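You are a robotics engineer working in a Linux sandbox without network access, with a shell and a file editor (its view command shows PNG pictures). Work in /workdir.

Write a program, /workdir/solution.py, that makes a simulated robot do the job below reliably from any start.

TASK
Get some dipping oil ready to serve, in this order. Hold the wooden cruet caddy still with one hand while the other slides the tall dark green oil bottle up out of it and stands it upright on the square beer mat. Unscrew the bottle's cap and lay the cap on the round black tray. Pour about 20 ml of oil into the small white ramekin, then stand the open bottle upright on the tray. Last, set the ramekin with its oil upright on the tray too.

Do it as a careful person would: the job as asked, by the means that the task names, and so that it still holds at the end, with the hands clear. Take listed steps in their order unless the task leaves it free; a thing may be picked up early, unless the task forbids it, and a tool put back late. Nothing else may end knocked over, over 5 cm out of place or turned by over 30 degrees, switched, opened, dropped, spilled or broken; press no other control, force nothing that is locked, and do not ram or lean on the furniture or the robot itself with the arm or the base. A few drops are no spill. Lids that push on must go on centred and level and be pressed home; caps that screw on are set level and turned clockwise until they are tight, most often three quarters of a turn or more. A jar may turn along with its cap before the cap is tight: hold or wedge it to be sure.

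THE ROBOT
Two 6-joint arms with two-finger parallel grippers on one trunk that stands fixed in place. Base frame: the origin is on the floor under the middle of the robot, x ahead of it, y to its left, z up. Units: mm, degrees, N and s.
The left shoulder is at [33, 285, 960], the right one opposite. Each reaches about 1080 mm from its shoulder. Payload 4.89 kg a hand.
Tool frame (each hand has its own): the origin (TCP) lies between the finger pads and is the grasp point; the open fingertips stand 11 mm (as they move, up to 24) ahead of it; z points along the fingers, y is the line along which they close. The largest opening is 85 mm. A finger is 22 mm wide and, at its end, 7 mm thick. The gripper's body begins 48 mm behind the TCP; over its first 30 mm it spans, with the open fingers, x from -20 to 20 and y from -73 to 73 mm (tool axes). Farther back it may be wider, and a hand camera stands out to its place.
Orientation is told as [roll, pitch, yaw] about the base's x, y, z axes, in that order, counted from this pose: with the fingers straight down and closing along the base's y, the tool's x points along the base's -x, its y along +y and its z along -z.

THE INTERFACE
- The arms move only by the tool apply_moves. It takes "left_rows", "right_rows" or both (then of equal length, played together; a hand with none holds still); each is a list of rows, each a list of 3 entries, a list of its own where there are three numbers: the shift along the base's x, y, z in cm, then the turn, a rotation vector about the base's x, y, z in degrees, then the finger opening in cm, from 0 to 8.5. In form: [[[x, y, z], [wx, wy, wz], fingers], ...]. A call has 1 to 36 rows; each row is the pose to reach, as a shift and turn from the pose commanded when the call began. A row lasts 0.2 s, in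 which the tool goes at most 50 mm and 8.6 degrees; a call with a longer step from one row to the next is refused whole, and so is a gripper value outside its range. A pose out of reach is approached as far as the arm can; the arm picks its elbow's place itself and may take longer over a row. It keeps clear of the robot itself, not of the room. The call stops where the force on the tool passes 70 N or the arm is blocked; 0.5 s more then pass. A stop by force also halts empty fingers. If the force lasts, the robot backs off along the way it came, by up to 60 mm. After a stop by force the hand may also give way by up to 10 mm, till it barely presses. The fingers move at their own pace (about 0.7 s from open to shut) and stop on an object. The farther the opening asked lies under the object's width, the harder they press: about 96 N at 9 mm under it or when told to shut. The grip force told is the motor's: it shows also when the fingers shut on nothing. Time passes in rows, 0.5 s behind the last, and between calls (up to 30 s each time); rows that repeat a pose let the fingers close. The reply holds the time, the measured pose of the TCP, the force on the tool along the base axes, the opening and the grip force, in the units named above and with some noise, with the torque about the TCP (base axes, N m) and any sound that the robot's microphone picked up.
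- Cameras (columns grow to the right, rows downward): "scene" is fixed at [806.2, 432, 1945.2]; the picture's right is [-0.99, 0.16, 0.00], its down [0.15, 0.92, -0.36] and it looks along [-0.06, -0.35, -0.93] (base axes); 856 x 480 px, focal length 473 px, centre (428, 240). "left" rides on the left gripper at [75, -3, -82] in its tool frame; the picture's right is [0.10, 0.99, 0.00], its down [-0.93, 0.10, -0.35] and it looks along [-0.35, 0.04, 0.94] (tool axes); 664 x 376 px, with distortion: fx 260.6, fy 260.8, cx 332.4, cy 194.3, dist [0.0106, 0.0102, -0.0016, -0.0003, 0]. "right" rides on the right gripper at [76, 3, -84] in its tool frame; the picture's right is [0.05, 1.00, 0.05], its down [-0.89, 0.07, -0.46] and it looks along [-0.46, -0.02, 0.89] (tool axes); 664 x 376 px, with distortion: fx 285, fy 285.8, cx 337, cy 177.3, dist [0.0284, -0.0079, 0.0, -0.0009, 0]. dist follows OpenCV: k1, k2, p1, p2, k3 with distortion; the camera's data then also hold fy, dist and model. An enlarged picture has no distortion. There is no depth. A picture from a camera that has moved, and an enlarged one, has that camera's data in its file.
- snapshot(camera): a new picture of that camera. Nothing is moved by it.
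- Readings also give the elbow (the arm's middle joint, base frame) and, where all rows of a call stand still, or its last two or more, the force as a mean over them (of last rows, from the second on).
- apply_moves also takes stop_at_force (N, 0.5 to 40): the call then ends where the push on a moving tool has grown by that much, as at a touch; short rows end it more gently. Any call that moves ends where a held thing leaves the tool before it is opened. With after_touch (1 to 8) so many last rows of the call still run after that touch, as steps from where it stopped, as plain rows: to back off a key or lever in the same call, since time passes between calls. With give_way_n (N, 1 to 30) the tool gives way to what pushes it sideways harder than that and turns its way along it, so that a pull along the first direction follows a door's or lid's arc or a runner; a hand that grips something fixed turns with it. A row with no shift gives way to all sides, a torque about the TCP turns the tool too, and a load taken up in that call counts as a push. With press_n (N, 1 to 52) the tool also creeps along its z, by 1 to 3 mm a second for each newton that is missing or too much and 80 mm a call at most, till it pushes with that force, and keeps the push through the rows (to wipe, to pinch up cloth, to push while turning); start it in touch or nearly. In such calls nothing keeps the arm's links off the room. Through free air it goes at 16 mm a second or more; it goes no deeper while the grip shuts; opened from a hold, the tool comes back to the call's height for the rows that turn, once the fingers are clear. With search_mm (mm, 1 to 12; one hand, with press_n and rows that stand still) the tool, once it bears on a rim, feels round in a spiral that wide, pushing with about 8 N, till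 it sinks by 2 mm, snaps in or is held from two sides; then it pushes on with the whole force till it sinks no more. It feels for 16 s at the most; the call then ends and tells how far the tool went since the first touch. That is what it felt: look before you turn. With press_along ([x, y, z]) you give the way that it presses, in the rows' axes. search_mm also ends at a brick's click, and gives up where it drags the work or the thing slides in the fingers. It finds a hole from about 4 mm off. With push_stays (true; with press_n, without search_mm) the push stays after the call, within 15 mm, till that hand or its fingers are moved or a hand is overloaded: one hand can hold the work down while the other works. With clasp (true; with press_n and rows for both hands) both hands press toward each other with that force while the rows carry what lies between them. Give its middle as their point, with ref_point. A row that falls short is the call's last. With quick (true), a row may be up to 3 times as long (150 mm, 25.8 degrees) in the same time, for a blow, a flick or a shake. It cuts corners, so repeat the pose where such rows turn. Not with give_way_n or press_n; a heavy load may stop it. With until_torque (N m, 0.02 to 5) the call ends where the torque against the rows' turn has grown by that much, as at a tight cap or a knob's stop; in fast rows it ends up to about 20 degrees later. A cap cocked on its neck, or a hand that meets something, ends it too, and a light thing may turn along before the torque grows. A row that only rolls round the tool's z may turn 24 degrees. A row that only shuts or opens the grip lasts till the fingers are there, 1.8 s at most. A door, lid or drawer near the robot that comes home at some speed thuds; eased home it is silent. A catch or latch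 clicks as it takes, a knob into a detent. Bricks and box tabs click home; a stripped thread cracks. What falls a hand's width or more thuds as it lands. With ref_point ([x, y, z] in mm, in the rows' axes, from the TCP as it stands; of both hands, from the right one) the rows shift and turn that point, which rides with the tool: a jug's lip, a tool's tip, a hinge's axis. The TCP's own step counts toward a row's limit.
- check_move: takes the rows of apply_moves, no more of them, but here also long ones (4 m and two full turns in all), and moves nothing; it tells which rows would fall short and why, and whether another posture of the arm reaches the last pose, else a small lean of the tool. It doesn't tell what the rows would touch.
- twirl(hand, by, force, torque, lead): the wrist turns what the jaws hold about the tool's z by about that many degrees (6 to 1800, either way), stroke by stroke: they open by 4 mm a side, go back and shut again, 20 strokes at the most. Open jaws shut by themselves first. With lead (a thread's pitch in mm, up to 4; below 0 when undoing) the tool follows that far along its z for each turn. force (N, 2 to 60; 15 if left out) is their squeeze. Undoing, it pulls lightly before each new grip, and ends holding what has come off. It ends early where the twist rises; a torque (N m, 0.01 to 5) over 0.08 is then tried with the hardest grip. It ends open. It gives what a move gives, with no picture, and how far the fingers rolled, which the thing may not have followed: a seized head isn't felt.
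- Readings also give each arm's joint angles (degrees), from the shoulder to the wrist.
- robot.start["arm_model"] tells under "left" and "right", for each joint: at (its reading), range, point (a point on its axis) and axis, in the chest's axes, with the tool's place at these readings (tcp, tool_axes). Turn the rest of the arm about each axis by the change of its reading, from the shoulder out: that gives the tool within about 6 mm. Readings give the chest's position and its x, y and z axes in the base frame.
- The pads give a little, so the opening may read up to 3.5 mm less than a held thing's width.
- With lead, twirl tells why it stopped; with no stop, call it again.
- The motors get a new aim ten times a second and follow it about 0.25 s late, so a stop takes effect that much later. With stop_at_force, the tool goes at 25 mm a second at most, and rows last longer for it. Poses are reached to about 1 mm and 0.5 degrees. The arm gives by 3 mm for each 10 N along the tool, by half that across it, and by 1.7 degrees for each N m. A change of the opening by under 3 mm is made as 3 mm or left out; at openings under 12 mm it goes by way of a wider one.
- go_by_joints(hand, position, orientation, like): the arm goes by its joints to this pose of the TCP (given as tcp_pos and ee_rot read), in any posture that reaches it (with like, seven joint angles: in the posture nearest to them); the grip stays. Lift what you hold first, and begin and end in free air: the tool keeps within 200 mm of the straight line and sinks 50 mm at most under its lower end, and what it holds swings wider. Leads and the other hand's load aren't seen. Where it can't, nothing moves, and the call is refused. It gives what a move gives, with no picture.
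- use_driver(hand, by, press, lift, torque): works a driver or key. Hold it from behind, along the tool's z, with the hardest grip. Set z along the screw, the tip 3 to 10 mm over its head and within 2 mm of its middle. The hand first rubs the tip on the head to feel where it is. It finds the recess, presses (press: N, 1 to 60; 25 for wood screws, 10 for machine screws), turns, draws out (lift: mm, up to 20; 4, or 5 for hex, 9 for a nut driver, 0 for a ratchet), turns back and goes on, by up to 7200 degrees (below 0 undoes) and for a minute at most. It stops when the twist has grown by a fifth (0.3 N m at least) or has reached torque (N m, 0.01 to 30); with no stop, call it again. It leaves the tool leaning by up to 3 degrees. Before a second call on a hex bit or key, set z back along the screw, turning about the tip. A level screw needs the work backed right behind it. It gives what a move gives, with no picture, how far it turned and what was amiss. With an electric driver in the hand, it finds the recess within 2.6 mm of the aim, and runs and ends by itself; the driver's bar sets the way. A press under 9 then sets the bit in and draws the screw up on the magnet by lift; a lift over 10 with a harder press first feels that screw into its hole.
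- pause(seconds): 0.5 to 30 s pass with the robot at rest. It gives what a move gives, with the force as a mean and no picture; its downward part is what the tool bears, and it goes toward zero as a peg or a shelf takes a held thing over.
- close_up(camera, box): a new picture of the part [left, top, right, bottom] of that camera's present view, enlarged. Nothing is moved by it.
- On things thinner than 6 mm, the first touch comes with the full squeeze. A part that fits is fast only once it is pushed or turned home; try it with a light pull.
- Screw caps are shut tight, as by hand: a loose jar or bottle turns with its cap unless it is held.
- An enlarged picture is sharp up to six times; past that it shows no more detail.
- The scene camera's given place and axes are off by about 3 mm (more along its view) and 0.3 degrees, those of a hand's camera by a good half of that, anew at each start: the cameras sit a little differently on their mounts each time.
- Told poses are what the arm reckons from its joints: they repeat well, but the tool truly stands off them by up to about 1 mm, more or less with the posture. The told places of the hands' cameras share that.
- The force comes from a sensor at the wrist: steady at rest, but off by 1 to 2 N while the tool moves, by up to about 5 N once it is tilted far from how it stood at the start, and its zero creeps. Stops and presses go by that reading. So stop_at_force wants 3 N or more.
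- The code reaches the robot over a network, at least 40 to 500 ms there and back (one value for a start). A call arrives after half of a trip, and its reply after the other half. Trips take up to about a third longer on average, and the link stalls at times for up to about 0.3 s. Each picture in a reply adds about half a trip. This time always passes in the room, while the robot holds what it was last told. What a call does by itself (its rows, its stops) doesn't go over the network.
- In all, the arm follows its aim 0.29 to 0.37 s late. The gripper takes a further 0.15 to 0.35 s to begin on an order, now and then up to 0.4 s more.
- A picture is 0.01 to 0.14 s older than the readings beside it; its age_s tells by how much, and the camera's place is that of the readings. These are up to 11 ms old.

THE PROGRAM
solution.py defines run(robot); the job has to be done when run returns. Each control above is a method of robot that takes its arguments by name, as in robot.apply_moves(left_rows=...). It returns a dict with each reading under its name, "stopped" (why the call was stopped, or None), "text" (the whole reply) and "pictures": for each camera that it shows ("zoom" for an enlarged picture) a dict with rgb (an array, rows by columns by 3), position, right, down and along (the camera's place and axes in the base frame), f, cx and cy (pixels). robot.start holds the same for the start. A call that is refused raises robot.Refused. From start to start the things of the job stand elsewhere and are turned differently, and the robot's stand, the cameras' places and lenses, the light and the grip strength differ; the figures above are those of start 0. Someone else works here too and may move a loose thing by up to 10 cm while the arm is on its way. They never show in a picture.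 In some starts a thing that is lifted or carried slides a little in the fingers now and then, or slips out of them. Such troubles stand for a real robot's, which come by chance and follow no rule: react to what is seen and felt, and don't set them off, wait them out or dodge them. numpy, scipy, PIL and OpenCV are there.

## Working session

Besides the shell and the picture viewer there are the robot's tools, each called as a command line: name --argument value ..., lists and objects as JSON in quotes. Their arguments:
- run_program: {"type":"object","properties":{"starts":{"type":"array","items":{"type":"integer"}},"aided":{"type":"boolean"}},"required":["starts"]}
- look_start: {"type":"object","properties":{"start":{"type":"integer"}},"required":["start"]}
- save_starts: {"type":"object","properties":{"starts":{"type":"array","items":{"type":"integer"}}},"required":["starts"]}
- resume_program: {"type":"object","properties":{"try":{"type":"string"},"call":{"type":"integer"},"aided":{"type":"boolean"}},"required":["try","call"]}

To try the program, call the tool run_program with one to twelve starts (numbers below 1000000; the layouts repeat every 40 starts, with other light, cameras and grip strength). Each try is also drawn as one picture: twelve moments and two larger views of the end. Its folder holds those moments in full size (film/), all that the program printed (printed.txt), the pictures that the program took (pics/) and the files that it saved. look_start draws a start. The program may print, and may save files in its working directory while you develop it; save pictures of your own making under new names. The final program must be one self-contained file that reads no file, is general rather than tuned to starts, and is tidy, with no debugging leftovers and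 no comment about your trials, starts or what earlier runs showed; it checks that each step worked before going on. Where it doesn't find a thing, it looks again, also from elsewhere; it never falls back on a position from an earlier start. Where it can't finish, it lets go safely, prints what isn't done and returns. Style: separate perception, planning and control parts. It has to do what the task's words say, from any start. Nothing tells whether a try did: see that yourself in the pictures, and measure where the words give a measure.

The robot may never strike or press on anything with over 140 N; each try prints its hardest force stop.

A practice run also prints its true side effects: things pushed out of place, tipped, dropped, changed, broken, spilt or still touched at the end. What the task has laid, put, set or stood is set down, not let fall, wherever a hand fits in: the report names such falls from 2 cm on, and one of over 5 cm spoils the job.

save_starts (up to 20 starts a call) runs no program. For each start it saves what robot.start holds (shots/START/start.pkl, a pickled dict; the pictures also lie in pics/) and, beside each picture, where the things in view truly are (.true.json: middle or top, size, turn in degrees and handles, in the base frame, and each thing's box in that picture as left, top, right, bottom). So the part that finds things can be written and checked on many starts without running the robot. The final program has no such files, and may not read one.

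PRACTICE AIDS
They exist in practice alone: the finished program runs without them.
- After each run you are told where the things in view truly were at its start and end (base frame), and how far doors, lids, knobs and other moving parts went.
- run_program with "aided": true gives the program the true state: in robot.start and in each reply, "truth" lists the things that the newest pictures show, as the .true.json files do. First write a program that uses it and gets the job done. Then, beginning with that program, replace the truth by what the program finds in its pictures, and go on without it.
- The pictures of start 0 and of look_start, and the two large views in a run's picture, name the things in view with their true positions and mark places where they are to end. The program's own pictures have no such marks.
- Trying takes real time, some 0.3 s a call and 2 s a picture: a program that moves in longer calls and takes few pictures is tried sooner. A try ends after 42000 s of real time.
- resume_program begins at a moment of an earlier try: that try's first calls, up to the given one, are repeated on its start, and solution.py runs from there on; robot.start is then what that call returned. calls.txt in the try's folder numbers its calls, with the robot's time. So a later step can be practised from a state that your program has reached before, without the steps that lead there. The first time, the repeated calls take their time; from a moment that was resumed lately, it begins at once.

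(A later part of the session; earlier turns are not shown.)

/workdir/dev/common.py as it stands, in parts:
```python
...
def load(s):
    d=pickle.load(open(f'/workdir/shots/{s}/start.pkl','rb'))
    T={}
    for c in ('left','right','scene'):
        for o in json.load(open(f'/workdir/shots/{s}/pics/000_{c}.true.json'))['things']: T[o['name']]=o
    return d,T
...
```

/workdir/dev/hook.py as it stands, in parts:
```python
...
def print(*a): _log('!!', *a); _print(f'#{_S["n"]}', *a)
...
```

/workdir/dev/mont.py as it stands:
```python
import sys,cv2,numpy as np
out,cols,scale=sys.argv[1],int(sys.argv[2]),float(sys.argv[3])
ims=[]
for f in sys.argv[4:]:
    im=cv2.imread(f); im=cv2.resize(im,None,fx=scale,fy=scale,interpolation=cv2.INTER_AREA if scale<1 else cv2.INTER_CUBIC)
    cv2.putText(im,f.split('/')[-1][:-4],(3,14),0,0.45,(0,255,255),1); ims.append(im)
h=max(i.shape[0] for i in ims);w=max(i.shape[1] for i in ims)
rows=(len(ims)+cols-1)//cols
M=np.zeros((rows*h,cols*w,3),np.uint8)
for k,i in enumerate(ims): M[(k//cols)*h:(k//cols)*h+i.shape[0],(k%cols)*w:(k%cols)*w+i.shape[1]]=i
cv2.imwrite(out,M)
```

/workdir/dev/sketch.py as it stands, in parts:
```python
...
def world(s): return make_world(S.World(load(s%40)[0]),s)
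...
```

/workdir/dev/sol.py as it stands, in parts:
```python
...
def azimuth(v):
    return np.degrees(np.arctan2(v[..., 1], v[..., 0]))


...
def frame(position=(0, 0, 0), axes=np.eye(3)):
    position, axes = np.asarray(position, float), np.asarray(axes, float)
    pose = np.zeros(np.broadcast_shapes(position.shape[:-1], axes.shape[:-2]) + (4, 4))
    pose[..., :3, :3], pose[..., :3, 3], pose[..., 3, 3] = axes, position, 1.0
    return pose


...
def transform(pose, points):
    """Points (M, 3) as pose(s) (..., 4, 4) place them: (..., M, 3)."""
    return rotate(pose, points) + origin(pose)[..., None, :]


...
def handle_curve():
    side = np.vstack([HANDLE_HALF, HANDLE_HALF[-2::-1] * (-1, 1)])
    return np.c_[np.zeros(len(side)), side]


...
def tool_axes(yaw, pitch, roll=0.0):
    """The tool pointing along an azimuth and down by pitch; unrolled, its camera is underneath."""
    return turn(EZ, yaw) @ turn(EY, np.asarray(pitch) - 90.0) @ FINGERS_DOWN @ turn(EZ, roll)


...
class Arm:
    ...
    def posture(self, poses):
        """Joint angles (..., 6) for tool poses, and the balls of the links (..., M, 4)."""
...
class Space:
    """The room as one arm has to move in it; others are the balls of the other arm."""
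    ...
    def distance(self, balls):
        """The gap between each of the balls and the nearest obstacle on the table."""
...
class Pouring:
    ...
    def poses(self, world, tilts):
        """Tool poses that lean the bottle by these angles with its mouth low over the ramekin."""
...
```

View /workdir/runs/026_start130/film.png

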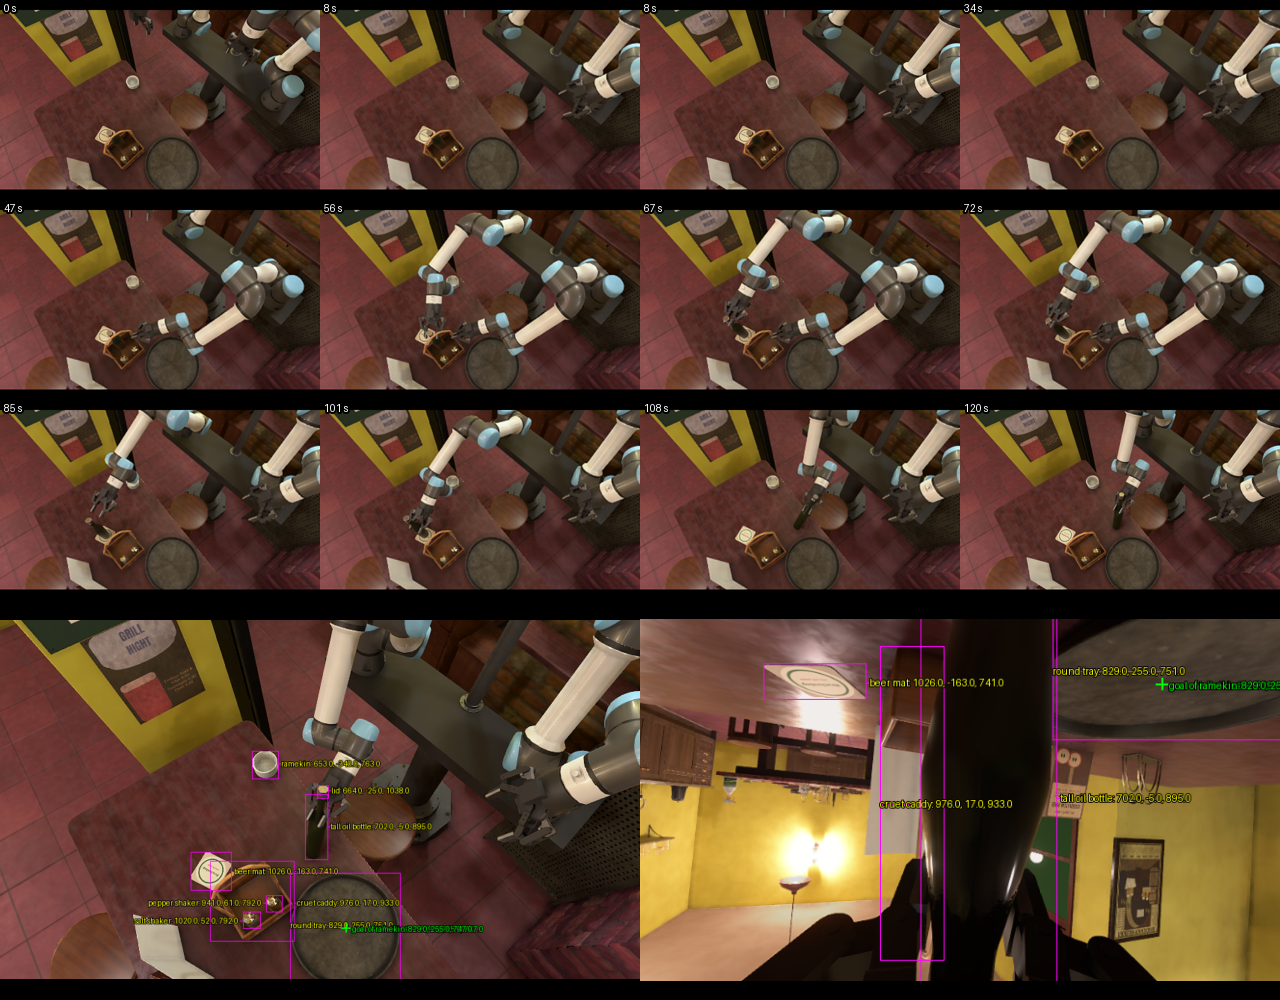

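```bash
cd /workdir; awk '$1>=212 && $1<=232 || /^  /{if($1+0>=212)p=1; if($1+0>232)p=0; if(p)print}' runs/026_start129/log.txt | head -28 | cut -c1-250; cat dev/slides.py; grep -H "slid \|slipped\|left the tool" runs/0[12]*/log.txt | cut -c1-170
```

```text
213 374.3 l lean 16 [723.4 564.9 891.2] F [ 0.7  0.9 -6.2] M [-0.15, -0.07, -0.05] w 52.0   bottle off [-0.6  0.1  0.2] tilt 40.0/40
  see tray s#214:1.00/1.00 1 [ 957.4 -175.1  750. ] err [-3.6 -0.1  2.5] sd [2.6 2.7 3.2]
  see cap s#215:1.00/1.00 1 [ 846.1 -194.4  750.5] err [-1.9  0.6 -0.5] sd [2.3 2.3 2.7]
216 379.2 r travel 16 [ 500.1 -222.9 1227.4] F [ 0.8  0.2 -1.2] M [0.0, 0.06, -0.06] w 85.2   
217 389.2 l travel 36 [ 949.2  -85.7 1003.4] F [-0.2  1.3 -4.2] M [-0.09, 0.1, -0.13] w 52.0   bottle off [-0.3 -0.3 -0.4] tilt 0.1/0
218 391.9 l travel 9 [989.1 -80.4 912.4] F [ 0.1  1.4 -4.3] M [-0.08, 0.08, -0.15] w 52.0   bottle off [-0.6  0.  -0.4] tilt 0.2/0
  slide l r#219 l#220 [ 0.3 -1.3  0.5] -0.03 
  see tray r#221:0.73/0.93 s#222:0.98/0.83 2 [ 956.1 -176.7  748.9] err [-4.9 -1.7  1.4] sd [2.7 2.6 3.3]
223 394.3 l put 1 [988.2 -82.1 911.1] F [ 0.   1.2 -4.4] M [-0.06, 0.07, -0.13] w 52.0   bottle off [-0.2 -0.5  0.3] tilt 0.2/0
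224 401.0 l lower 33 [994.1 -79.2 887.5] F [-0.2  1.3 -4.7] M [-0.08, 0.03, -0.13] w 52.0 stopped in row 27 (left hand): the arm was blocked (forearm on something outside); the commanded pose is now t {'the left forearm leant on something, up to 74 N
225 406.5 l lower 28 [1001.1  -74.6  889.6] F [-0.6  1.2 -4.9] M [-0.1, -0.02, -0.12] w 52.0 stopped in row 21 (left hand): the arm was blocked (forearm on something outside); the commanded pose is now t {'the left forearm leant on something, up to 7
  slide l r#226 l#227 [ 0.6 13.1  0.6] 15.86 
228 409.3 l set_fingers 2 [1000.9  -74.1  890.1] F [-0.3  0.7  0.7] M [-0.07, 0.0, -0.06] w 85.2  {'hardest press of base, trunk or arm so far': '74 N', 'stops so far': 2} 
229 411.3 l release 6 [941.  -39.9 919. ] F [0.2 1.  0.9] M [-0.06, 0.04, -0.12] w 85.2  {'hardest press of base, trunk or arm so far': '74 N', 'stops so far': 2} 
  see bottle l#230:0.96/0.58 r#231:0.93/0.55 2 [1008.6  -77.6  751.6] err [-0.4 -1.6  1.1] sd [2.5 1.9 3.5]
  see tray r#232:0.75/0.93 s#233:0.99/0.93 2 [ 957.3 -176.7  749.2] err [-3.7 -1.7  1.7] sd [2.8 2.5 3.3]
  see tray r#234:0.75/0.93 s#235:1.00/0.93 2 [ 957.9 -176.6  749.2] err [-3.1 -1.6  1.7] sd [2.8 2.5 3.3]
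  see bottle l#236:0.94/0.58 r#237:0.97/0.55 2 [1008.9  -77.7  751.1] err [-0.1 -1.7  0.6] sd [2.6 1.8 3.6]
  see cap r#238:0.92/1.00 s#239:1.00/1.00 2 [ 846.1 -195.6  749.3] err [-1.9 -0.6 -1.7] sd [2.4 2.1 2.9]
  see ramekin s#240:0.98/1.00 r#241:NONE 1 [774.  445.2 745.7] err [ 0.   1.2 -1.3] sd [2.5 2.5 2.7]
  see ramekin l#243:0.98/0.90 r#244:NONE s#245:1.00/0.84 2 [774.1 443.3 746.3] err [ 0.1 -0.7 -0.7] sd [1.8 1.7 1.8]
  see tray r#251:0.71/0.86 s#252:1.00/0.90 2 [ 957.6 -176.6  750. ] err [-3.4 -1.6  2.5] sd [2.9 2.5 3.4]
  see ramekin l#257:0.98/0.92 r#258:1.00/0.75 2 [ 929.6 -145.4  750.9] err [ 0.6 -1.4 -0.1] sd [1.6 1.6 1.6]
  see tray r#259:0.73/0.83 s#260:1.00/0.86 2 [ 958.  -176.4  749.8] err [-3.  -1.4  2.3] sd [2.9 2.5 3.4]
import sys,re,glob,numpy as np
for d in sorted(glob.glob(f'/workdir/runs/{sys.argv[1]}*')):
    last={}
    for l in open(d+'/log.txt'):
        m=re.match(r'(\d+) (\S+) (\w) (\w+) (\d+) .* w (\S+) .*?(\w+) off \[(.*?)\] tilt (\S+)/(\S+)',l)
        k=re.match(r'(\d+) (\S+) (\w) ',l)
        if m:
            o=np.array(m[8].split(),float);dt=float(m[10])-float(m[9]) if m[10]!='None' else 0
            p=last.get(m[3])
            if p and (np.linalg.norm(o-p[0])>4 or abs(dt-p[1])>1.9 or abs(float(m[6])-p[2])>.6): print(d.split('/')[-1],m[1],m[2],m[3],m[4],m[5],m[7],'w',p[2],m[6],p[0],'->',o,f'dtilt {p[1]:.1f} -> {dt:.1f}')
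            last[m[3]]=(o,dt,float(m[6]))
        elif k: last.pop(k[3],None)
runs/013_start69/log.txt:!! Trying to leave the caddy in its place: the caddy slipped out of the left hand
runs/015_start54/log.txt:!! slid [ 8.6 -0.  -1.2  0.  -1.8]
runs/015_start73/log.txt:!! slid [-18.   -0.   -5.    0.    5.7]
runs/015_start73/log.txt:!! slid [-1.1 -0.   3.5 -0.  -1.9]
runs/015_start73/log.txt:!! slid [-7.3  0.  -2.9 -0.   2.7]
runs/015_start73/log.txt:!! slid [ 0.3  0.  -7.  -0.  -0.4]
runs/015_start73/log.txt:!! slid [ 4.9  0.  -5.2 -0.  -1.4]
runs/015_start76/log.txt:!! slid [-0.5  0.  -7.7 -0.  -0.3]
runs/015_start76/log.txt:!! slid [ 9.1  0.  -4.7 -0.  -0.5]
runs/015_start76/log.txt:!! slid [-6.4 -0.   6.2 -0.   0.4]
runs/015_start76/log.txt:!! slid [-7.1 -0.   1.8 -0.   3.9]
runs/015_start76/log.txt:!! slid [-5.4 -0.  -0.1  0.   2.7]
runs/015_start76/log.txt:249 373.5 l take 4 [593.5 101.  836.1] F [ 0.1  0.4 -0.1] M [-0.05, 0.04, -0.03] w 0.0 stopped in row 4 (left hand): the held thing left the tool
runs/015_start76/log.txt:!! Trying to set the ramekin on the tray: the ramekin slipped out of the left hand
runs/016_start100/log.txt:!! slid [-3.8 -6.   0.2]
runs/016_start100/log.txt:!! slid [-1.3 -0.5 -3.2]
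runs/016_start100/log.txt:!! slid [-0.9  0.8 -4. ]
runs/016_start100/log.txt:!! slid [ 0.  -8.4  0.9]
runs/016_start100/log.txt:!! slid [ 1.5 -8.1  1.6]
runs/016_start100/log.txt:!! slid [-1.2 -1.3 -2.2]
runs/016_start44/log.txt:!! slid [ -3.3 -14.1   3.1]
runs/016_start44/log.txt:!! slid [-1.  -9.9 -0.5]
runs/016_start44/log.txt:!! slid [-1.  -8.3 -0.8]
runs/016_start54/log.txt:!! slid [ -1.3 -23.1   3.5]
runs/016_start54/log.txt:!! slid [-2.9 18.  -0.4]
runs/016_start54/log.txt:!! slid [ -3.4 -11.8  -0.8]
runs/016_start54/log.txt:!! slid [ 1.7  3.3 -3.3]
runs/016_start54/log.txt:!! slid [ -0.7 -11.6  -0.6]
runs/016_start54/log.txt:!! slid [ 0.  -9.  -0.2]
runs/016_start54/log.txt:!! slid [ 0.1  7.6 -0.1]
runs/016_start81/log.txt:!! slid [ 0.1 -6.7  0.6]
runs/016_start82/log.txt:!! slid [ 1.2 11.6  2.4]
runs/016_start82/log.txt:!! slid [-2.3 -3.5 -1.4]
runs/016_start85/log.txt:!! slid [-2.9 -5.9  1. ]
runs/016_start88/log.txt:!! slid [  0.9 -11.1   1.7]
runs/016_start88/log.txt:!! slid [ -2.4 -16.9  -2.4]
runs/016_start88/log.txt:!! slid [-1.1  9.9 -1.2]
runs/016_start88/log.txt:!! slid [  0.6 -19.6   0.7]
runs/016_start88/log.txt:!! slid [-0.2 25.4  0. ]
runs/016_start88/log.txt:!! slid [0.3 6.7 1. ]
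runs/016_start88/log.txt:!! slid [-0.2  7.4 -0. ]
runs/016_start96/log.txt:!! slid [ 2.6 -5.3  1. ]
runs/016_start96/log.txt:!! slid [-0.4 -1.7 -2.2]
runs/016_start96/log.txt:!! slid [-0.9  7.   1.5]
runs/016_start97/log.txt:!! slid [ 0.7 -1.9  1.9]
runs/016_start99/log.txt:!! slid [ -0.7 -26.6   0.2]
runs/016_start99/log.txt:!! slid [-2.6 -9.3 -0.4]
runs/016_start99/log.txt:78 161.8 l travel 25 [796.2 573.8 846. ] F [-0.4 -0.2  0.1] M [0.04, -0.07, -0.01] w 23.2 stopped in row 23 (left hand): the held thing left the 
runs/016_start99/log.txt:!! Trying to lay the cap on the tray: the cap slipped out of the left hand
runs/016_start99/log.txt:!! slid [  0.2 -10.6  -0.1]
runs/016_start99/log.txt:!! slid [-0.2 -6.5  1. ]
runs/016_start99/log.txt:!! slid [  0.6 -14.8  -0.7]
runs/016_start99/log.txt:!! slid [  0.4 -11.    1. ]
runs/016_start99/log.txt:!! slid [ 3.4 25.8 -2.2]
runs/017_start100/log.txt:!! slid [ -1.  -22.2  -0.2] 25
runs/017_start100/log.txt:74 154.2 l lower 33 [780.6 479.4 801.3] F [-0.6  0.6  0.5] M [-0.08, -0.11, 0.01] w 23.1 stopped in row 5 (left hand): the held thing left the t
runs/017_start100/log.txt:!! Trying to lay the cap on the tray: the cap slipped out of the left hand
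runs/017_start21/log.txt:!! slid [ 1.6 -6.3 -4.1] 27
runs/017_start21/log.txt:!! slid [-0.5 -5.6 -3.5] 36
runs/017_start23/log.txt:!! slid [-1.5 -6.8  0.1] 36
runs/017_start99/log.txt:75 155.9 l travel 27 [ 694.9  319.2 1033.7] F [-0.7 -0.1 -0.1] M [0.03, -0.12, 0.0] w 22.9 stopped in row 14 (left hand): the held thing left the
runs/017_start99/log.txt:!! Trying to lay the cap on the tray: the cap slipped out of the left hand
runs/019_start25/log.txt:!! Trying to lay the cap on the tray: the cap slipped out of the left hand
runs/019_start27/log.txt:!! Trying to lay the cap on the tray: the cap slipped out of the left hand
runs/022_start25/log.txt:!! slid [-5.  -5.2  1. ] 19
runs/022_start25/log.txt:!! Trying to lay the cap on the tray: the cap slipped out of the left hand
runs/022_start26/log.txt:!! Trying to lay the cap on the tray: the cap slipped out of the left hand
runs/022_start28/log.txt:!! Trying to lay the cap on the tray: the cap slipped out of the left hand
runs/022_start28/log.txt:!! Trying to lay the cap on the tray: the cap slipped out of the left hand
runs/022_start28/log.txt:!! Trying to lay the cap on the tray: the cap slipped out of the left hand
runs/023_start28/log.txt:!! Trying to lay the cap on the tray: the cap slipped out of the left hand
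runs/023_start28/log.txt:!! Trying to lay the cap on the tray: the cap slipped out of the left hand
runs/023_start28/log.txt:!! Trying to lay the cap on the tray: the cap slipped out of the left hand
runs/023_start31/log.txt:!! Trying to lay the cap on the tray: the cap slipped out of the left hand
runs/023_start31/log.txt:!! Trying to lay the cap on the tray: the cap slipped out of the left hand
runs/023_start31/log.txt:!! Trying to lay the cap on the tray: the cap slipped out of the left hand
runs/023_start35/log.txt:!! Trying to lay the cap on the tray: the cap slipped out of the left hand
runs/023_start35/log.txt:!! Trying to lay the cap on the tray: the cap slipped out of the left hand
runs/023_start35/log.txt:!! Trying to lay the cap on the tray: the cap slipped out of the left hand
runs/023_start37/log.txt:!! Trying to lay the cap on the tray: the cap slipped out of the left hand
runs/023_start37/log.txt:!! Trying to lay the cap on the tray: the cap slipped out of the left hand
runs/026_start130/log.txt:!! slid [  0.7 -37.8  -0.2] 44
runs/026_start130/log.txt:61 104.1 r travel 19 [ 909.6 -140.   947.8] F [ 0.9 -2.6 -0.4] M [-0.32, -0.14, 0.23] w 31.7 stopped in row 6 (right hand): the held thing left 
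runs/026_start130/log.txt:!! Trying to unscrew the cap: the right hand did not arrive (stopped in row 6 (right hand): the held thing left the tool; the commanded pose is 
```

```bash
cd /workdir && cat parts/10_see.py
```

```text
# =============================================================================
# Perception
# =============================================================================

class View:
    """A picture with the camera that took it."""

    def __init__(self, camera, picture):
        self.camera = camera
        self.rgb = np.asarray(picture["rgb"])
        self.size = np.array(self.rgb.shape[1::-1])
        axes = np.column_stack([picture["right"], picture["down"], picture["along"]])
        self.pose = frame(picture["position"], Rotation.from_matrix(axes).as_matrix())
        self.focal = np.array([picture["f"], picture.get("fy", picture["f"])], float)
        self.centre = np.array([picture["cx"], picture["cy"]], float) - 0.5
        self.distortion = picture.get("dist")

    @property
    def eye(self):
        return origin(self.pose)

    def project(self, points):
        """Pixel coordinates and depths of points."""
        local = (np.asarray(points, float) - self.eye) @ self.pose[:3, :3]
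        xy = local[..., :2] / np.maximum(local[..., 2:], 1.0)
        if self.distortion is not None:
            k1, k2, p1, p2, k3 = self.distortion
            x, y = np.moveaxis(np.clip(xy, -1.5, 1.5), -1, 0)
            r2 = x * x + y * y
            xy = xy * (1 + r2 * (k1 + r2 * (k2 + r2 * k3)))[..., None] + np.stack(
                [2 * p1 * x * y + p2 * (r2 + 2 * x * x), p1 * (r2 + 2 * y * y) + 2 * p2 * x * y], -1)
        return xy * self.focal + self.centre, local[..., 2]

    def pixels_per_mm(self, point):
        return self.focal[0] / max(self.project(point)[1], 40.0)

    def log_colour(self, shrink=1.0, blur=1.0):
        """The picture in logarithms, where shade and colour cast only add a constant."""
        rgb = self.rgb.astype(np.float32)
        if shrink < 1.0:
            rgb = cv2.resize(rgb, None, fx=shrink, fy=shrink, interpolation=cv2.INTER_AREA)
        return np.log(cv2.GaussianBlur(rgb, (0, 0), blur) + 12.0)

    def nearness(self, balls):
        """For each pixel, 1 / the distance of the nearest of the balls (x, y, z, radius) that it shows."""
        image = np.zeros(self.rgb.shape[:2], np.float32)
        balls = balls[self.project(balls[:, :3])[1] > balls[:, 3] + 5.0]
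        sight, distances = unit(balls[:, :3] - self.eye), norm(balls[:, :3] - self.eye)
        across = unit(np.cross(sight, self.pose[:3, 1]))
        circle = heading(np.arange(0, 360, 30))[:, :2] @ np.stack([across, np.cross(sight, across)], 1)
        corners = np.clip(self.project(balls[:, None, :3] + balls[:, None, 3:] * circle)[0], -2e4, 2e4)
        for index in np.argsort(-distances):
            cv2.fillConvexPoly(image, corners[index].round().astype(np.int32), 1 / distances[index])
        return cv2.dilate(image, np.ones((3, 3), np.uint8))

    def shows(self, points, nearness):
        """Which of the points are in the picture, with nothing nearer in front of them."""
        return sample(nearness, self.project(points)[0], 1) * (norm(points - self.eye) + 20.0) < 1


def sample(image, uv, outside=None):
    """Bilinear samples of an image; beyond its border they repeat it, or take the value given."""
    flat = uv.reshape(-1, 2).astype(np.float32)
    padded = np.resize(flat, (len(flat) // 1024 + 1, 1024, 2))
    border = cv2.BORDER_REPLICATE if outside is None else cv2.BORDER_CONSTANT
    values = cv2.remap(image.astype(np.float32, copy=False), padded, None, cv2.INTER_LINEAR,
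                       borderMode=border, borderValue=(outside or 0,) * 4)
    return values.reshape((-1,) + image.shape[2:])[:len(flat)].reshape(uv.shape[:-1] + image.shape[2:])


# How the inner side of an edge differs from the outer one, as weights of log red, green and blue.
WHITER, LIGHTER, DARKER, GREYER, WARMER, UNLIKE = range(6)
CONTRASTS = np.array([(0, .4, .6), (.6, .4, 0), (-.6, -.2, -.2), (-1.3, .1, .7),
                      (1.3, .5, -1.5), (.4, .3, .3)], np.float32)


class Outline:
    """The edges by which a thing is recognised.

    Each is a point and a direction on a rod; the edge is that rod's right-hand
    silhouette.  It shows when the line of sight has a positive share along its facing.
    The roughness is how far the edges that a picture shows may lie off on the whole;
    the chance is the share of them that mere grain may seem to have; the step is how
    finely it has to be searched for.
    """

    def __init__(self, *pieces, roughness=0.3, chance=0.3, step=4.0):
        self.roughness, self.chance, self.step = roughness, chance, step
        columns = [np.concatenate(column) for column in zip(*pieces)]
        self.points, self.tangents, self.radii, self.kinds, self.facings = columns
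        self.middle = (self.points.min(0) + self.points.max(0)) / 2

    @staticmethod
    def piece(curve, kind, radius=0.0, facing=(0, 0, 0)):
        points, tangents = curve
        return (points, tangents, np.broadcast_to(radius, len(points)),
                np.full(len(points), kind), np.broadcast_to(facing, points.shape))

    @staticmethod
    def rod(curve, kind, radius):
        return [Outline.piece((curve[0], sign * curve[1]), kind, radius) for sign in (1, -1)]

    def about(self, point):
        """The same outline in a frame whose origin is that point."""
        other = copy(self)
        other.points, other.middle = self.points - point, self.middle - point
        return other

    def seen(self, view, pose):
        """Edge points, their pixels, outward pixel normals, and which of them show."""
        centres = transform(pose, self.points)
        sight = unit(centres - view.eye)
        tangents = unit(rotate(pose, self.tangents))
        outward = np.cross(sight, tangents)
        points = centres + self.radii[:, None] * unit(outward)
        uv, depth = view.project(points)
        along = unit(view.project(points + tangents)[0] - uv)
        shows = ((np.sum(rotate(pose, self.facings) * sight, -1) >= 0)
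                 & (norm(outward) > 0.22) & (depth > 30.0))
        return points, uv, np.stack([-along[..., 1], along[..., 0]], -1), shows


def radial(curve):
    return unit(curve[0] * (1, 1, 0))


def ramekin_outline():
    rim = ring(RAMEKIN_RADIUS - RAMEKIN_BEAD, RAMEKIN_HEIGHT - RAMEKIN_BEAD, 56)
    foot = ring(40.2, 3.0, 40)
    return Outline(Outline.piece(rim, WHITER, RAMEKIN_BEAD, radial(rim) - 0.06 * EZ),
                   Outline.piece((rim[0][::2], -rim[1][::2]), UNLIKE, RAMEKIN_BEAD, -radial(rim)[::2]),
                   Outline.piece(foot, WHITER, 3.0, -radial(foot) + 0.1 * EZ))


def mat_outline():
    corners = np.array(rectangle(MAT_HALF, MAT_HALF, MAT_THICKNESS))
    return Outline(*[Outline.piece(resample([0.88 * a + 0.12 * b, 0.12 * a + 0.88 * b], 6.0), WHITER)
                     for a, b in zip(corners[:-1], corners[1:])])


def tray_outline():
    return Outline(Outline.piece(ring(TRAY_RADIUS - 2.0, TRAY_RIM - 2.0, 72), GREYER, 2.0), roughness=2.0)


def caddy_outline():
    pieces = Outline.rod(resample(handle_curve(), 22.0), WARMER, ROD_RADIUS)
    inner = resample(rectangle(*(CADDY_HALF - CADDY_BOARD), CADDY_WALL - 1.0)[::-1], 19.0)
    outer = resample(rectangle(*CADDY_HALF, CADDY_WALL - 1.0), 20.5)
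    return Outline(*pieces, Outline.piece(inner, LIGHTER),
                   Outline.piece(outer, UNLIKE, facing=np.cross(outer[1], EZ)), roughness=1.0)


def bottle_outline(capped, lowest=0.0):
    """The bottle from a height up: a caddy hides what is below its wall."""
    axis = resample([(lowest + 10.0) * EZ, 284.0 * EZ], 9.0)
    pieces = Outline.rod(axis, DARKER, np.interp(axis[0][:, 2], *BOTTLE_PROFILE.T))
    if capped:
        top = ring(CAP_RADIUS - 0.3, CAP_TOP, 16)
        pieces += Outline.rod(resample([297.0 * EZ, 314.0 * EZ], 5.0), UNLIKE, CAP_RADIUS)
        pieces += [Outline.piece(top, UNLIKE, facing=facing) for facing in (-EZ, -radial(top))]
    else:
        lip, along = ring(11.0, BOTTLE_HEIGHT, 16)
        pieces += Outline.rod(resample([288.5 * EZ, 292.5 * EZ], 1.0), WHITER, COLLAR_RADIUS)
        pieces += [Outline.piece(ring(10.3, BOTTLE_HEIGHT, 28), DARKER, facing=-EZ),
                   Outline.piece((lip, -along), DARKER, facing=EZ - 0.5 * unit(lip * (1, 1, 0)))]
    if not lowest:
        foot = ring(26.5, 1.0, 20)
        pieces.append(Outline.piece(foot, DARKER, facing=-radial(foot)))
    return Outline(*pieces, roughness=0.8)


def cap_outline():
    return Outline(Outline.piece(ring(CAP_RADIUS - 0.2, CAP_HEIGHT, 28), UNLIKE),
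                   *Outline.rod(resample([3.0 * EZ, 20.0 * EZ], 4.0), UNLIKE, CAP_RADIUS), chance=0.52)


def menu_outline():
    corners, up, pieces = menu_corners(), MENU_HEIGHT * EZ, []
    for panel, (a, b) in enumerate(zip(corners[:-1], corners[1:])):
        borders = [(a, b), (b + up, a + up)] + [[(a + up, a)], [], [(b, b + up)]][panel]
        for border, side in product(borders, (1, -1)):
            step = 14.0 if border[0][2] == border[1][2] else 28.0
            pieces.append(Outline.piece(resample(border[::side], step), WHITER, facing=side * np.cross(EZ, b - a)))
    return Outline(*pieces, step=10.0)


OUTLINES = {"ramekin": ramekin_outline(), "mat": mat_outline(), "tray": tray_outline(),
            "caddy": caddy_outline(), "cap": cap_outline(), "menu": menu_outline()}
SEARCH_TILE, DIRECTIONS = 60.0, 24
PULL_REACHES = (7.0, 5.0, 4.0, 3.0, 2.0, 2.0)
SLIDING = np.array([5.0, 18.0, 5.0])    # how far a thing may well shift (x, z) and turn (Y) between the fingers
PLAY = np.array([1.0, 1.0, 0.15])       # and how far it may be off without having slid
IN_VIEW = 0.35      # the least share of an outline that has to show


def edge_agreement(colour, kind, normals, at=None, faint=0.02):
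    """How well the gradient of one contrast fits outward normals: 0 .. 1, at pixels or everywhere."""
    channel = colour @ CONTRASTS[kind]
    slope = np.dstack([cv2.Sobel(channel, cv2.CV_32F, *order, scale=-1 / 8) for order in ((1, 0), (0, 1))])
    if at is not None:
        slope = sample(slope, at)
    slope /= np.sqrt(np.sum(slope * slope, -1, keepdims=True) + np.float32(faint ** 2))
    cosine = slope @ normals.T.astype(np.float32) if at is None else np.sum(slope * normals, -1)
    square = np.square(cosine if kind == UNLIKE else np.maximum(cosine, 0))
    return square * square


def nudge(pose, freedom, amounts):
    """A pose changed in its own frame: shifted (x, y, z), turned (X, Y, Z), or made wider (w) or taller (t) in percent."""
    for letter, amount in zip(freedom, amounts):
        if letter in "wt":
            pose = pose @ frame(axes=np.diag(1 + amount / 100 * (EZ if letter == "t" else EX + EY)))
        else:
            axis = np.eye(3)["xyz".index(letter.lower())]
            pose = pose @ (slide(axis, amount) if letter.islower() else turn(axis, amount))
    return pose


def nearest_edges(colour, outline, uv, normals, reach):
    """For each edge of an outline: how many pixels outward the picture's edge lies, and its strength."""
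    offsets = np.linspace(-reach, reach, 33)
    profile = np.exp(sample(colour, uv[:, None] + offsets[:, None] * normals[:, None]))
    profile /= profile.mean(1, keepdims=True)
    slope = -np.gradient(np.einsum("msc,mc->ms", profile, CONTRASTS[outline.kinds]), offsets, axis=1)
    slope = np.where(outline.kinds[:, None] == UNLIKE, np.abs(slope), slope)
    peaks = (slope[:, 1:-1] >= slope[:, :-2]) & (slope[:, 1:-1] > slope[:, 2:])
    merit = peaks * np.maximum(slope[:, 1:-1], 0) * (1 - 0.7 * (offsets[1:-1] / reach) ** 2)
    rows, peak = np.arange(len(uv)), merit.argmax(1) + 1
    before, top, after = (slope[rows, peak + k] for k in (-1, 0, 1))
    fraction = np.clip(0.5 * (after - before) / np.maximum(2 * top - before - after, 1e-6), -1, 1)
    return offsets[peak] + fraction * (offsets[1] - offsets[0]), merit.max(1)


@dataclass
class Sighting:
    """Where a camera saw a thing or, with no camera, where it is remembered."""
    pose: np.ndarray
    doubt: np.ndarray       # covariance of the position
    match: float = 0.6      # share of the edges in sight that were found
    in_sight: float = 1.0   # share of the outline that nothing hides
    camera: str = None
    chance: float = 0.3

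    @property
    def merit(self):
        return (self.match - self.chance) * self.in_sight ** 0.5

    @property
    def convincing(self):
        return self.in_sight > IN_VIEW and self.merit > 0.25


class Look:
    """An outline laid over a view near a pose; the balls may hide parts of it."""

    def __init__(self, view, outline, pose, balls):
        self.view, self.outline = view, outline
        middle = transform(pose, outline.middle[None])[0]
        self.distance, self.scale = norm(middle - view.eye), view.pixels_per_mm(middle)
        self.colour, self.nearness = view.log_colour(blur=max(0.7, 0.4 * self.scale)), view.nearness(balls)
        self.camera_doubt = 1.5 + 0.003 * self.distance
        self.shrink = min(1.0, 2.0 / outline.step / self.scale)

    @cached_property
    def votes(self):
        """For each kind and direction of edge, a coarse map of where the view shows one; the last kind is blank."""
        colour = self.view.log_colour(self.shrink, 1.0)
        height, width = colour.shape[:2]
        mask = cv2.resize(self.nearness, (width, height), interpolation=cv2.INTER_NEAREST)[..., None] * self.distance < 1
        normals = heading(np.arange(DIRECTIONS) * 360.0 / DIRECTIONS)[:, :2]
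        votes = np.zeros((len(CONTRASTS) + 1, DIRECTIONS, height + 2, width + 2), np.int8)
        for kind in np.unique(self.outline.kinds):
            votes[kind, :, 1:-1, 1:-1] = np.moveaxis((edge_agreement(colour, kind, normals) - 0.2) * 100 * mask, -1, 0)
        return votes

    def scores(self, poses, steps=np.zeros((1, 2))):
        """The votes for the outline at each of the poses, shifted by each of the level steps."""
        points, uv, normal, shows = self.outline.seen(self.view, poses)
        if np.mean(np.all((uv > 0) & (uv < self.view.size), -1)) < 0.15:
            return np.zeros((len(poses), len(steps)), np.int32)
        height, width = self.votes.shape[2:]
        drift = np.stack([self.view.project(points + axis)[0] - uv for axis in (EX, EY)], -1) * self.shrink
        pixel = np.float32((uv + 0.5) * self.shrink + 1.0)[..., None] + np.float32(drift) @ np.float32(steps.T)
        direction = np.round(azimuth(normal) * DIRECTIONS / 360.0).astype(int) % DIRECTIONS
        layer = np.where(shows, self.outline.kinds, len(CONTRASTS)) * DIRECTIONS + direction
        index = (np.int32(layer[..., None]) * height + np.int32(np.clip(pixel[..., 1, :], 0, height - 1))) * width
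        index += np.int32(np.clip(pixel[..., 0, :], 0, width - 1))
        return self.votes.take(index).sum(1, dtype=np.int32)

    def pulls(self, pose, freedom, reach, offset=0.0):
        """For each edge: how far the view's edge lies outward, its weight, and how far the freedoms move it.

        Two more freedoms follow those named: the offset of the whole outline to the right and down, in mm.
        """
        points, uv, normals, shows = self.outline.seen(self.view, pose)
        moved = [self.outline.seen(self.view, nudge(pose, letter, [0.1]))[1] - uv for letter in freedom]
        uv = uv + offset * self.scale
        gap, strength = nearest_edges(self.colour, self.outline, uv, normals, max(reach * self.scale, 2.0))
        weight = shows * self.view.shows(points, self.nearness) * np.minimum(strength / 0.03, 1.0)
        return gap / self.scale, weight, np.c_[np.einsum("kmc,mc->mk", moved, normals) / (0.1 * self.scale), normals]

    def tally(self, pose, offset=0.0):
        """Which edges face the camera, which of these nothing hides, and which of those the view has."""
        points, uv, normals, shows = self.outline.seen(self.view, pose)
        uv = uv + offset * self.scale
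        gap, strength = nearest_edges(self.colour, self.outline, uv, normals, max(3.0 * self.scale, 2.5))
        agreement = np.zeros(len(uv))
        for kind in np.unique(self.outline.kinds):
            own = self.outline.kinds == kind
            agreement[own] = edge_agreement(self.colour, kind, normals[own], (uv + gap[:, None] * normals)[own], 0.012)
        visible = shows & self.view.shows(points, self.nearness)
        return shows, visible, visible & (strength > 0) & (np.abs(gap) < 0.5 + 1.2 * self.scale) & (agreement > 0.5)

    def refine(self, pose, freedom):
        """Pulls the outline onto the edges of the view."""
        for reach in PULL_REACHES:
            gap, weight, slope = self.pulls(pose, freedom, reach)
            pose = nudge(pose, freedom, robust_step(gap, weight, slope[:, :-2], reach, np.full(len(freedom), 0.01)))
        shows, visible, found = self.tally(pose)
        slope = self.pulls(pose, "xyz" + freedom.strip("xyz"), 0.0)[2][found, :-2]
        slope /= (self.outline.roughness + 0.1 / self.scale) * max(shows.sum(), 1) ** 0.5
        doubt = np.linalg.inv(slope.T @ slope + 1e-4 * np.eye(slope.shape[1]))[:3, :3]
        doubt = pose[:3, :3] @ doubt @ pose[:3, :3].T + self.camera_doubt ** 2 * np.eye(3)
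        return Sighting(pose, doubt, found.sum() / max(visible.sum(), 1), visible.sum() / max(shows.sum(), 1),
                        self.view.camera, self.outline.chance)

    def sight(self, poses, reach, freedom):
        """The best fit of the outline at the first of the poses or near any."""
        return max((self.refine(pose, freedom) for pose in (poses[0], *search([self], poses, reach))),
                   key=lambda fit: fit.merit)


def search(looks, poses, reach, keep=3):
    """The poses, each shifted level by up to reach (x, y), that get the most votes in the looks."""
    reach, matches, found = np.broadcast_to(reach, 2), [], []
    steps = grid(*[spread(min(half, SEARCH_TILE / 2), looks[0].outline.step) for half in reach])
    for tile in grid(spread(reach[0], SEARCH_TILE), spread(reach[1], SEARCH_TILE)):
        total = sum(look.scores(frame((*tile, 0)) @ poses, steps) for look in looks)
        which, step = np.unravel_index(total.argmax(), total.shape)
        matches.append((total.max(), frame((*tile + steps[step], 0)) @ poses[which]))
    for score, pose in sorted(matches, key=lambda match: -match[0]):
        if score > 0 and len(found) < keep and all(norm(origin(pose - other)) > 15.0 for other in found):
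            found.append(pose)
    return found


def robust_step(gap, weight, slope, reach, stiffness, so_far=0.0):
    """The change that best closes most of the gaps, against springs that pull all changes back to nothing."""
    change = np.zeros(len(stiffness))
    for _ in range(6):
        trusted = slope.T * weight / (1 + ((gap - slope @ change) / (0.35 * reach)) ** 2) ** 2
        change = np.linalg.solve(trusted @ slope + np.diag(stiffness), trusted @ gap - stiffness * so_far)
    return change


def settle(looks, pose, freedom, play, guess=0.0):
    """Pulls an outline, with about this play, onto the edges of several looks; returns the merit and the change."""
    count = len(freedom)
    stiffness = (2.0 / np.r_[play, np.repeat([look.camera_doubt for look in looks], 2)]) ** 2
    amounts = np.r_[guess + np.zeros(count), np.zeros(2 * len(looks))]
    offsets = amounts[count:].reshape(-1, 2)
    for reach in PULL_REACHES:
        moved = nudge(pose, freedom, amounts)
        gaps, weights, slopes = zip(*[look.pulls(moved, freedom, reach, at) for look, at in zip(looks, offsets)])
        slope = np.c_[np.vstack(slopes)[:, :count], block_diag(*[part[:, count:] for part in slopes])]
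        amounts += robust_step(np.concatenate(gaps), np.concatenate(weights), slope, reach, stiffness, amounts)
    _, visible, found = np.hstack([look.tally(nudge(pose, freedom, amounts), at) for look, at in zip(looks, offsets)])
    return found.sum() - 0.3 * visible.sum() - 0.15 * stiffness @ amounts ** 2, amounts[:count]


def fit_slide(looks, pose):
    """How a thing has slid (x, z, Y) between fingers that close along its y, and how many more edges fit that way."""
    guesses = grid(spread(12.0, 4.0), np.arange(-48.0, 21.0, 4.0), spread(14.0, 1.2))
    poses = pose @ frame(guesses[:, :2] @ (EX, EZ)) @ turn(EY, guesses[:, 2])
    scores = sum(look.scores(poses)[:, 0] for look in looks) / 100 - 0.3 * norm(guesses / SLIDING) ** 2
    fits, guess = [], np.zeros(3)
    for _ in range(5):
        fits.append(settle(looks, pose, "xzY", SLIDING, guess))
        scores[norm((guesses - guess) / SLIDING) < 0.9] = -np.inf
        guess = guesses[scores.argmax()]
    merit, amounts = max(fits, key=lambda fit: fit[0])
    return amounts, merit - settle(looks, pose, "xzY", PLAY)[0]


def variants(name, pose):
    """The ways a thing can be turned where it stands, and what a fit may change about them."""
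    if name == "caddy":
        return pose @ turn(EZ, np.arange(0.0, 180.0, 5.0)), "xyZ"
    if name == "mat":
        return pose @ turn(EZ, np.arange(0.0, 90.0, 7.5)), "xyZ"
    return pose[None], "xy"
```

```bash
cd /workdir && sed -n '223,226p' runs/026_start129/calls.txt | cut -c1-400; grep -n "^224\|^225" runs/026_start129/log.txt | cut -c150-500; grep -l "leant on" runs/0[12]*/log.txt; cat dev/picof.py; python dev/picof.py 026_start129 219 221 222 226 230 231
```

```text
223 394.3 s apply_moves
224 401.0 s apply_moves
225 406.5 s apply_moves
226 406.6 s close_up
earm on something outside); the commanded pose is now t {'the left forearm leant on something, up to 74 N': '', 'hardest press of base, trunk or arm so far': '74 N', 'stops so far': 1} bottle off [ 0.1 -0.4 -0.2] tilt 1.0/1
forearm on something outside); the commanded pose is now t {'the left forearm leant on something, up to 74 N': '', 'hardest press of base, trunk or arm so far': '74 N', 'stops so far': 2} bottle off [-0.1  0.4 -0.1] tilt 2.3/2
runs/013_start69/log.txt
runs/016_start90/log.txt
runs/022_start25/log.txt
runs/026_start129/log.txt
"""python dev/picof.py run call... -> picture paths of these calls"""
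import sys,glob,os,re
def pics(run):
    d=f'/workdir/runs/{run}/'
    if os.path.exists(d+'calls.txt'): ns=[int(l.split()[0]) for l in open(d+'calls.txt') if l.split()[3] in('snapshot','close_up')]
    else: ns=sorted(set(range(1,999))-{int(l.split()[0]) for l in open(d+'log.txt') if l[0].isdigit()})
    fs=sorted(f for f in glob.glob(d+'pics/*.png') if not os.path.basename(f).startswith('000'))
    return dict(zip(ns,fs))
if __name__=='__main__':
    p=pics(sys.argv[1]);print(*[p[int(n)] for n in sys.argv[2:]])
/workdir/runs/026_start129/pics/251_zoom.png /workdir/runs/026_start129/pics/253_zoom.png /workdir/runs/026_start129/pics/254_zoom.png /workdir/runs/026_start129/pics/258_zoom.png /workdir/runs/026_start129/pics/263_left.png /workdir/runs/026_start129/pics/264_zoom.png
```

```bash
cd /workdir && grep -h "leant on" runs/022_start25/log.txt runs/013_start69/log.txt| cut -c1-260; ls runs/026_start129/film; cat > dev/t25.py <<'E'
import sys;sys.path.insert(0,'/workdir/dev')
from sketch import *
W=world(9);W.clutter=np.load('/workdir/runs/026_start129/clutter.npy');del W.poses['bottle']
np.set_printoptions(precision=1)
yaw=S.azimuth(np.array([1000.9-941,-74.1+39.9]))
for z in (911,890,872):
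    P=S.frame((988.2,-82.1,z))@S.tool_axes(yaw,25)
    a,b=W.arms['left'].posture(P);sp=S.Space(W,'left')
    print(a);print(np.c_[b,sp.distance(b)].T)
print(S.transform(W.poses['caddy'],S.handle_curve()).T)
E
python dev/t25.py; python dev/mont.py /tmp/b.png 3 1 $(python dev/picof.py 026_start129 219 221 226) runs/026_start129/film/*0[89]*
```

```text
75 133.1 l travel 17 [ 917.4 -130.   978.7] F [ 0.8 -0.1  1. ] M [0.0, 0.19, 0.0] w 27.3  {'left hand out of reach, approached as far as the arm can': 'row 12 (row 12: joint 3 at its end (1 is at the shoulder); short by 17.0 mm and 2.0 degrees)', 'the left for
77 137.2 l travel 25 [ 925.9 -107.9 1003.3] F [0.5 0.2 1.5] M [-0.02, 0.18, -0.03] w 27.3  {'left hand out of reach, approached as far as the arm can': 'row 3 (row 3: joint 3 at its end (1 is at the shoulder); short by 21.0 mm and 1.0 degrees)', 'the left fore
65 129.3 l take 12 [824.  314.5 838.3] F [14.7 -4.1 13.8] M [-0.35, 1.26, -1.42] w 8.4  {'the left forearm leant on something, up to 27 N': ''} caddy off [-37.2  23.7  -8.1] tilt 0.0/3
66 137.3 l travel 28 [911.9 420.7 853.8] F [-0.4 -0.8 -6.3] M [0.65, 0.03, 0.07] w 7.9  {'the left forearm leant on something, up to 35 N': ''} caddy off [  2.4  42.9 -39.1] tilt 0.0/17
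00_0s.png
01_9s.png
02_51s.png
03_73s.png
04_99s.png
05_121s.png
06_171s.png
07_214s.png
08_272s.png
09_320s.png
10_411s.png
11_473s.png
[ 18.8  76.9  33.  174.5  80.1  -4.6]
[[ 451.5  803.   779.4  752.3  775.4  495.1  538.7  582.4  626.   669.6  713.2  756.8  109.3  207.2  305.2  403.1]
 [ 286.4  174.9  105.8   42.2   34.3  271.5  256.6  241.7  226.9  212.   197.1  182.2  244.6  211.2  177.8  144.4]
 [1056.2  922.9  922.9  912.1  963.6 1039.5 1022.9 1006.2  989.5  972.9  956.2  939.6  984.  1008.  1032.1 1056.2]
 [  62.    52.    44.    52.    44.    46.    46.    46.    46.    46.    46.    46.    70.    70.    70.    70. ]
 [  45.    27.2   45.    36.3   45.    45.    45.    45.    45.    45.    45.    37.3   45.    45.    45.    45. ]]
[ 18.8  78.7  32.3 175.7  80.1  -4.6]
[[ 454.2  803.   779.4  752.3  775.4  497.5  540.8  584.1  627.3  670.6  713.9  757.1  110.   208.6  307.2  405.8]
 [ 285.4  174.9  105.8   42.2   34.3  270.7  255.9  241.2  226.4  211.6  196.9  182.1  244.4  210.8  177.1  143.5]
 [1042.9  901.9  901.9  891.1  942.6 1025.2 1007.6  990.   972.4  954.8  937.2  919.5  980.6 1001.4 1022.1 1042.9]
 [  62.    52.    44.    52.    44.    46.    46.    46.    46.    46.    46.    46.    70.    70.    70.    70. ]
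 [  45.    26.2   33.6   36.3   45.    45.    45.    45.    45.    45.    45.    37.2   45.    45.    45.    45. ]]
[ 18.8  80.4  31.5 176.6  80.1  -4.6]
[[ 456.4  803.   779.4  752.3  775.4  499.4  542.4  585.4  628.4  671.4  714.4  757.4  110.5  209.7  308.8  408. ]
 [ 284.7  174.9  105.8   42.2   34.3  270.   255.4  240.7  226.   211.4  196.7  182.   244.2  210.4  176.6  142.7]
 [1030.6  883.9  883.9  873.1  924.6 1012.2  993.9  975.6  957.3  938.9  920.6  902.3  977.6  995.2 1012.9 1030.6]
 [  62.    52.    44.    52.    44.    46.    46.    46.    46.    46.    46.    46.    70.    70.    70.    70. ]
 [  45.     9.8   17.    36.3   45.    45.    45.    45.    45.    45.    45.    26.9   45.    45.    45.    45. ]]
[[ 800.7  799.5  801.8  816.7  822.5  829.9  838.   846.   854.   862.1  869.5  875.3  890.2  892.5  891.3]
 [ 257.7  259.4  256.1  234.8  226.6  215.9  204.5  193.   181.5  170.1  159.4  151.2  129.9  126.6  128.3]
 [ 829.  1017.  1032.  1088.  1105.  1118.  1125.  1127.5 1125.  1118.  1105.  1088.  1032.  1017.   829. ]]
```

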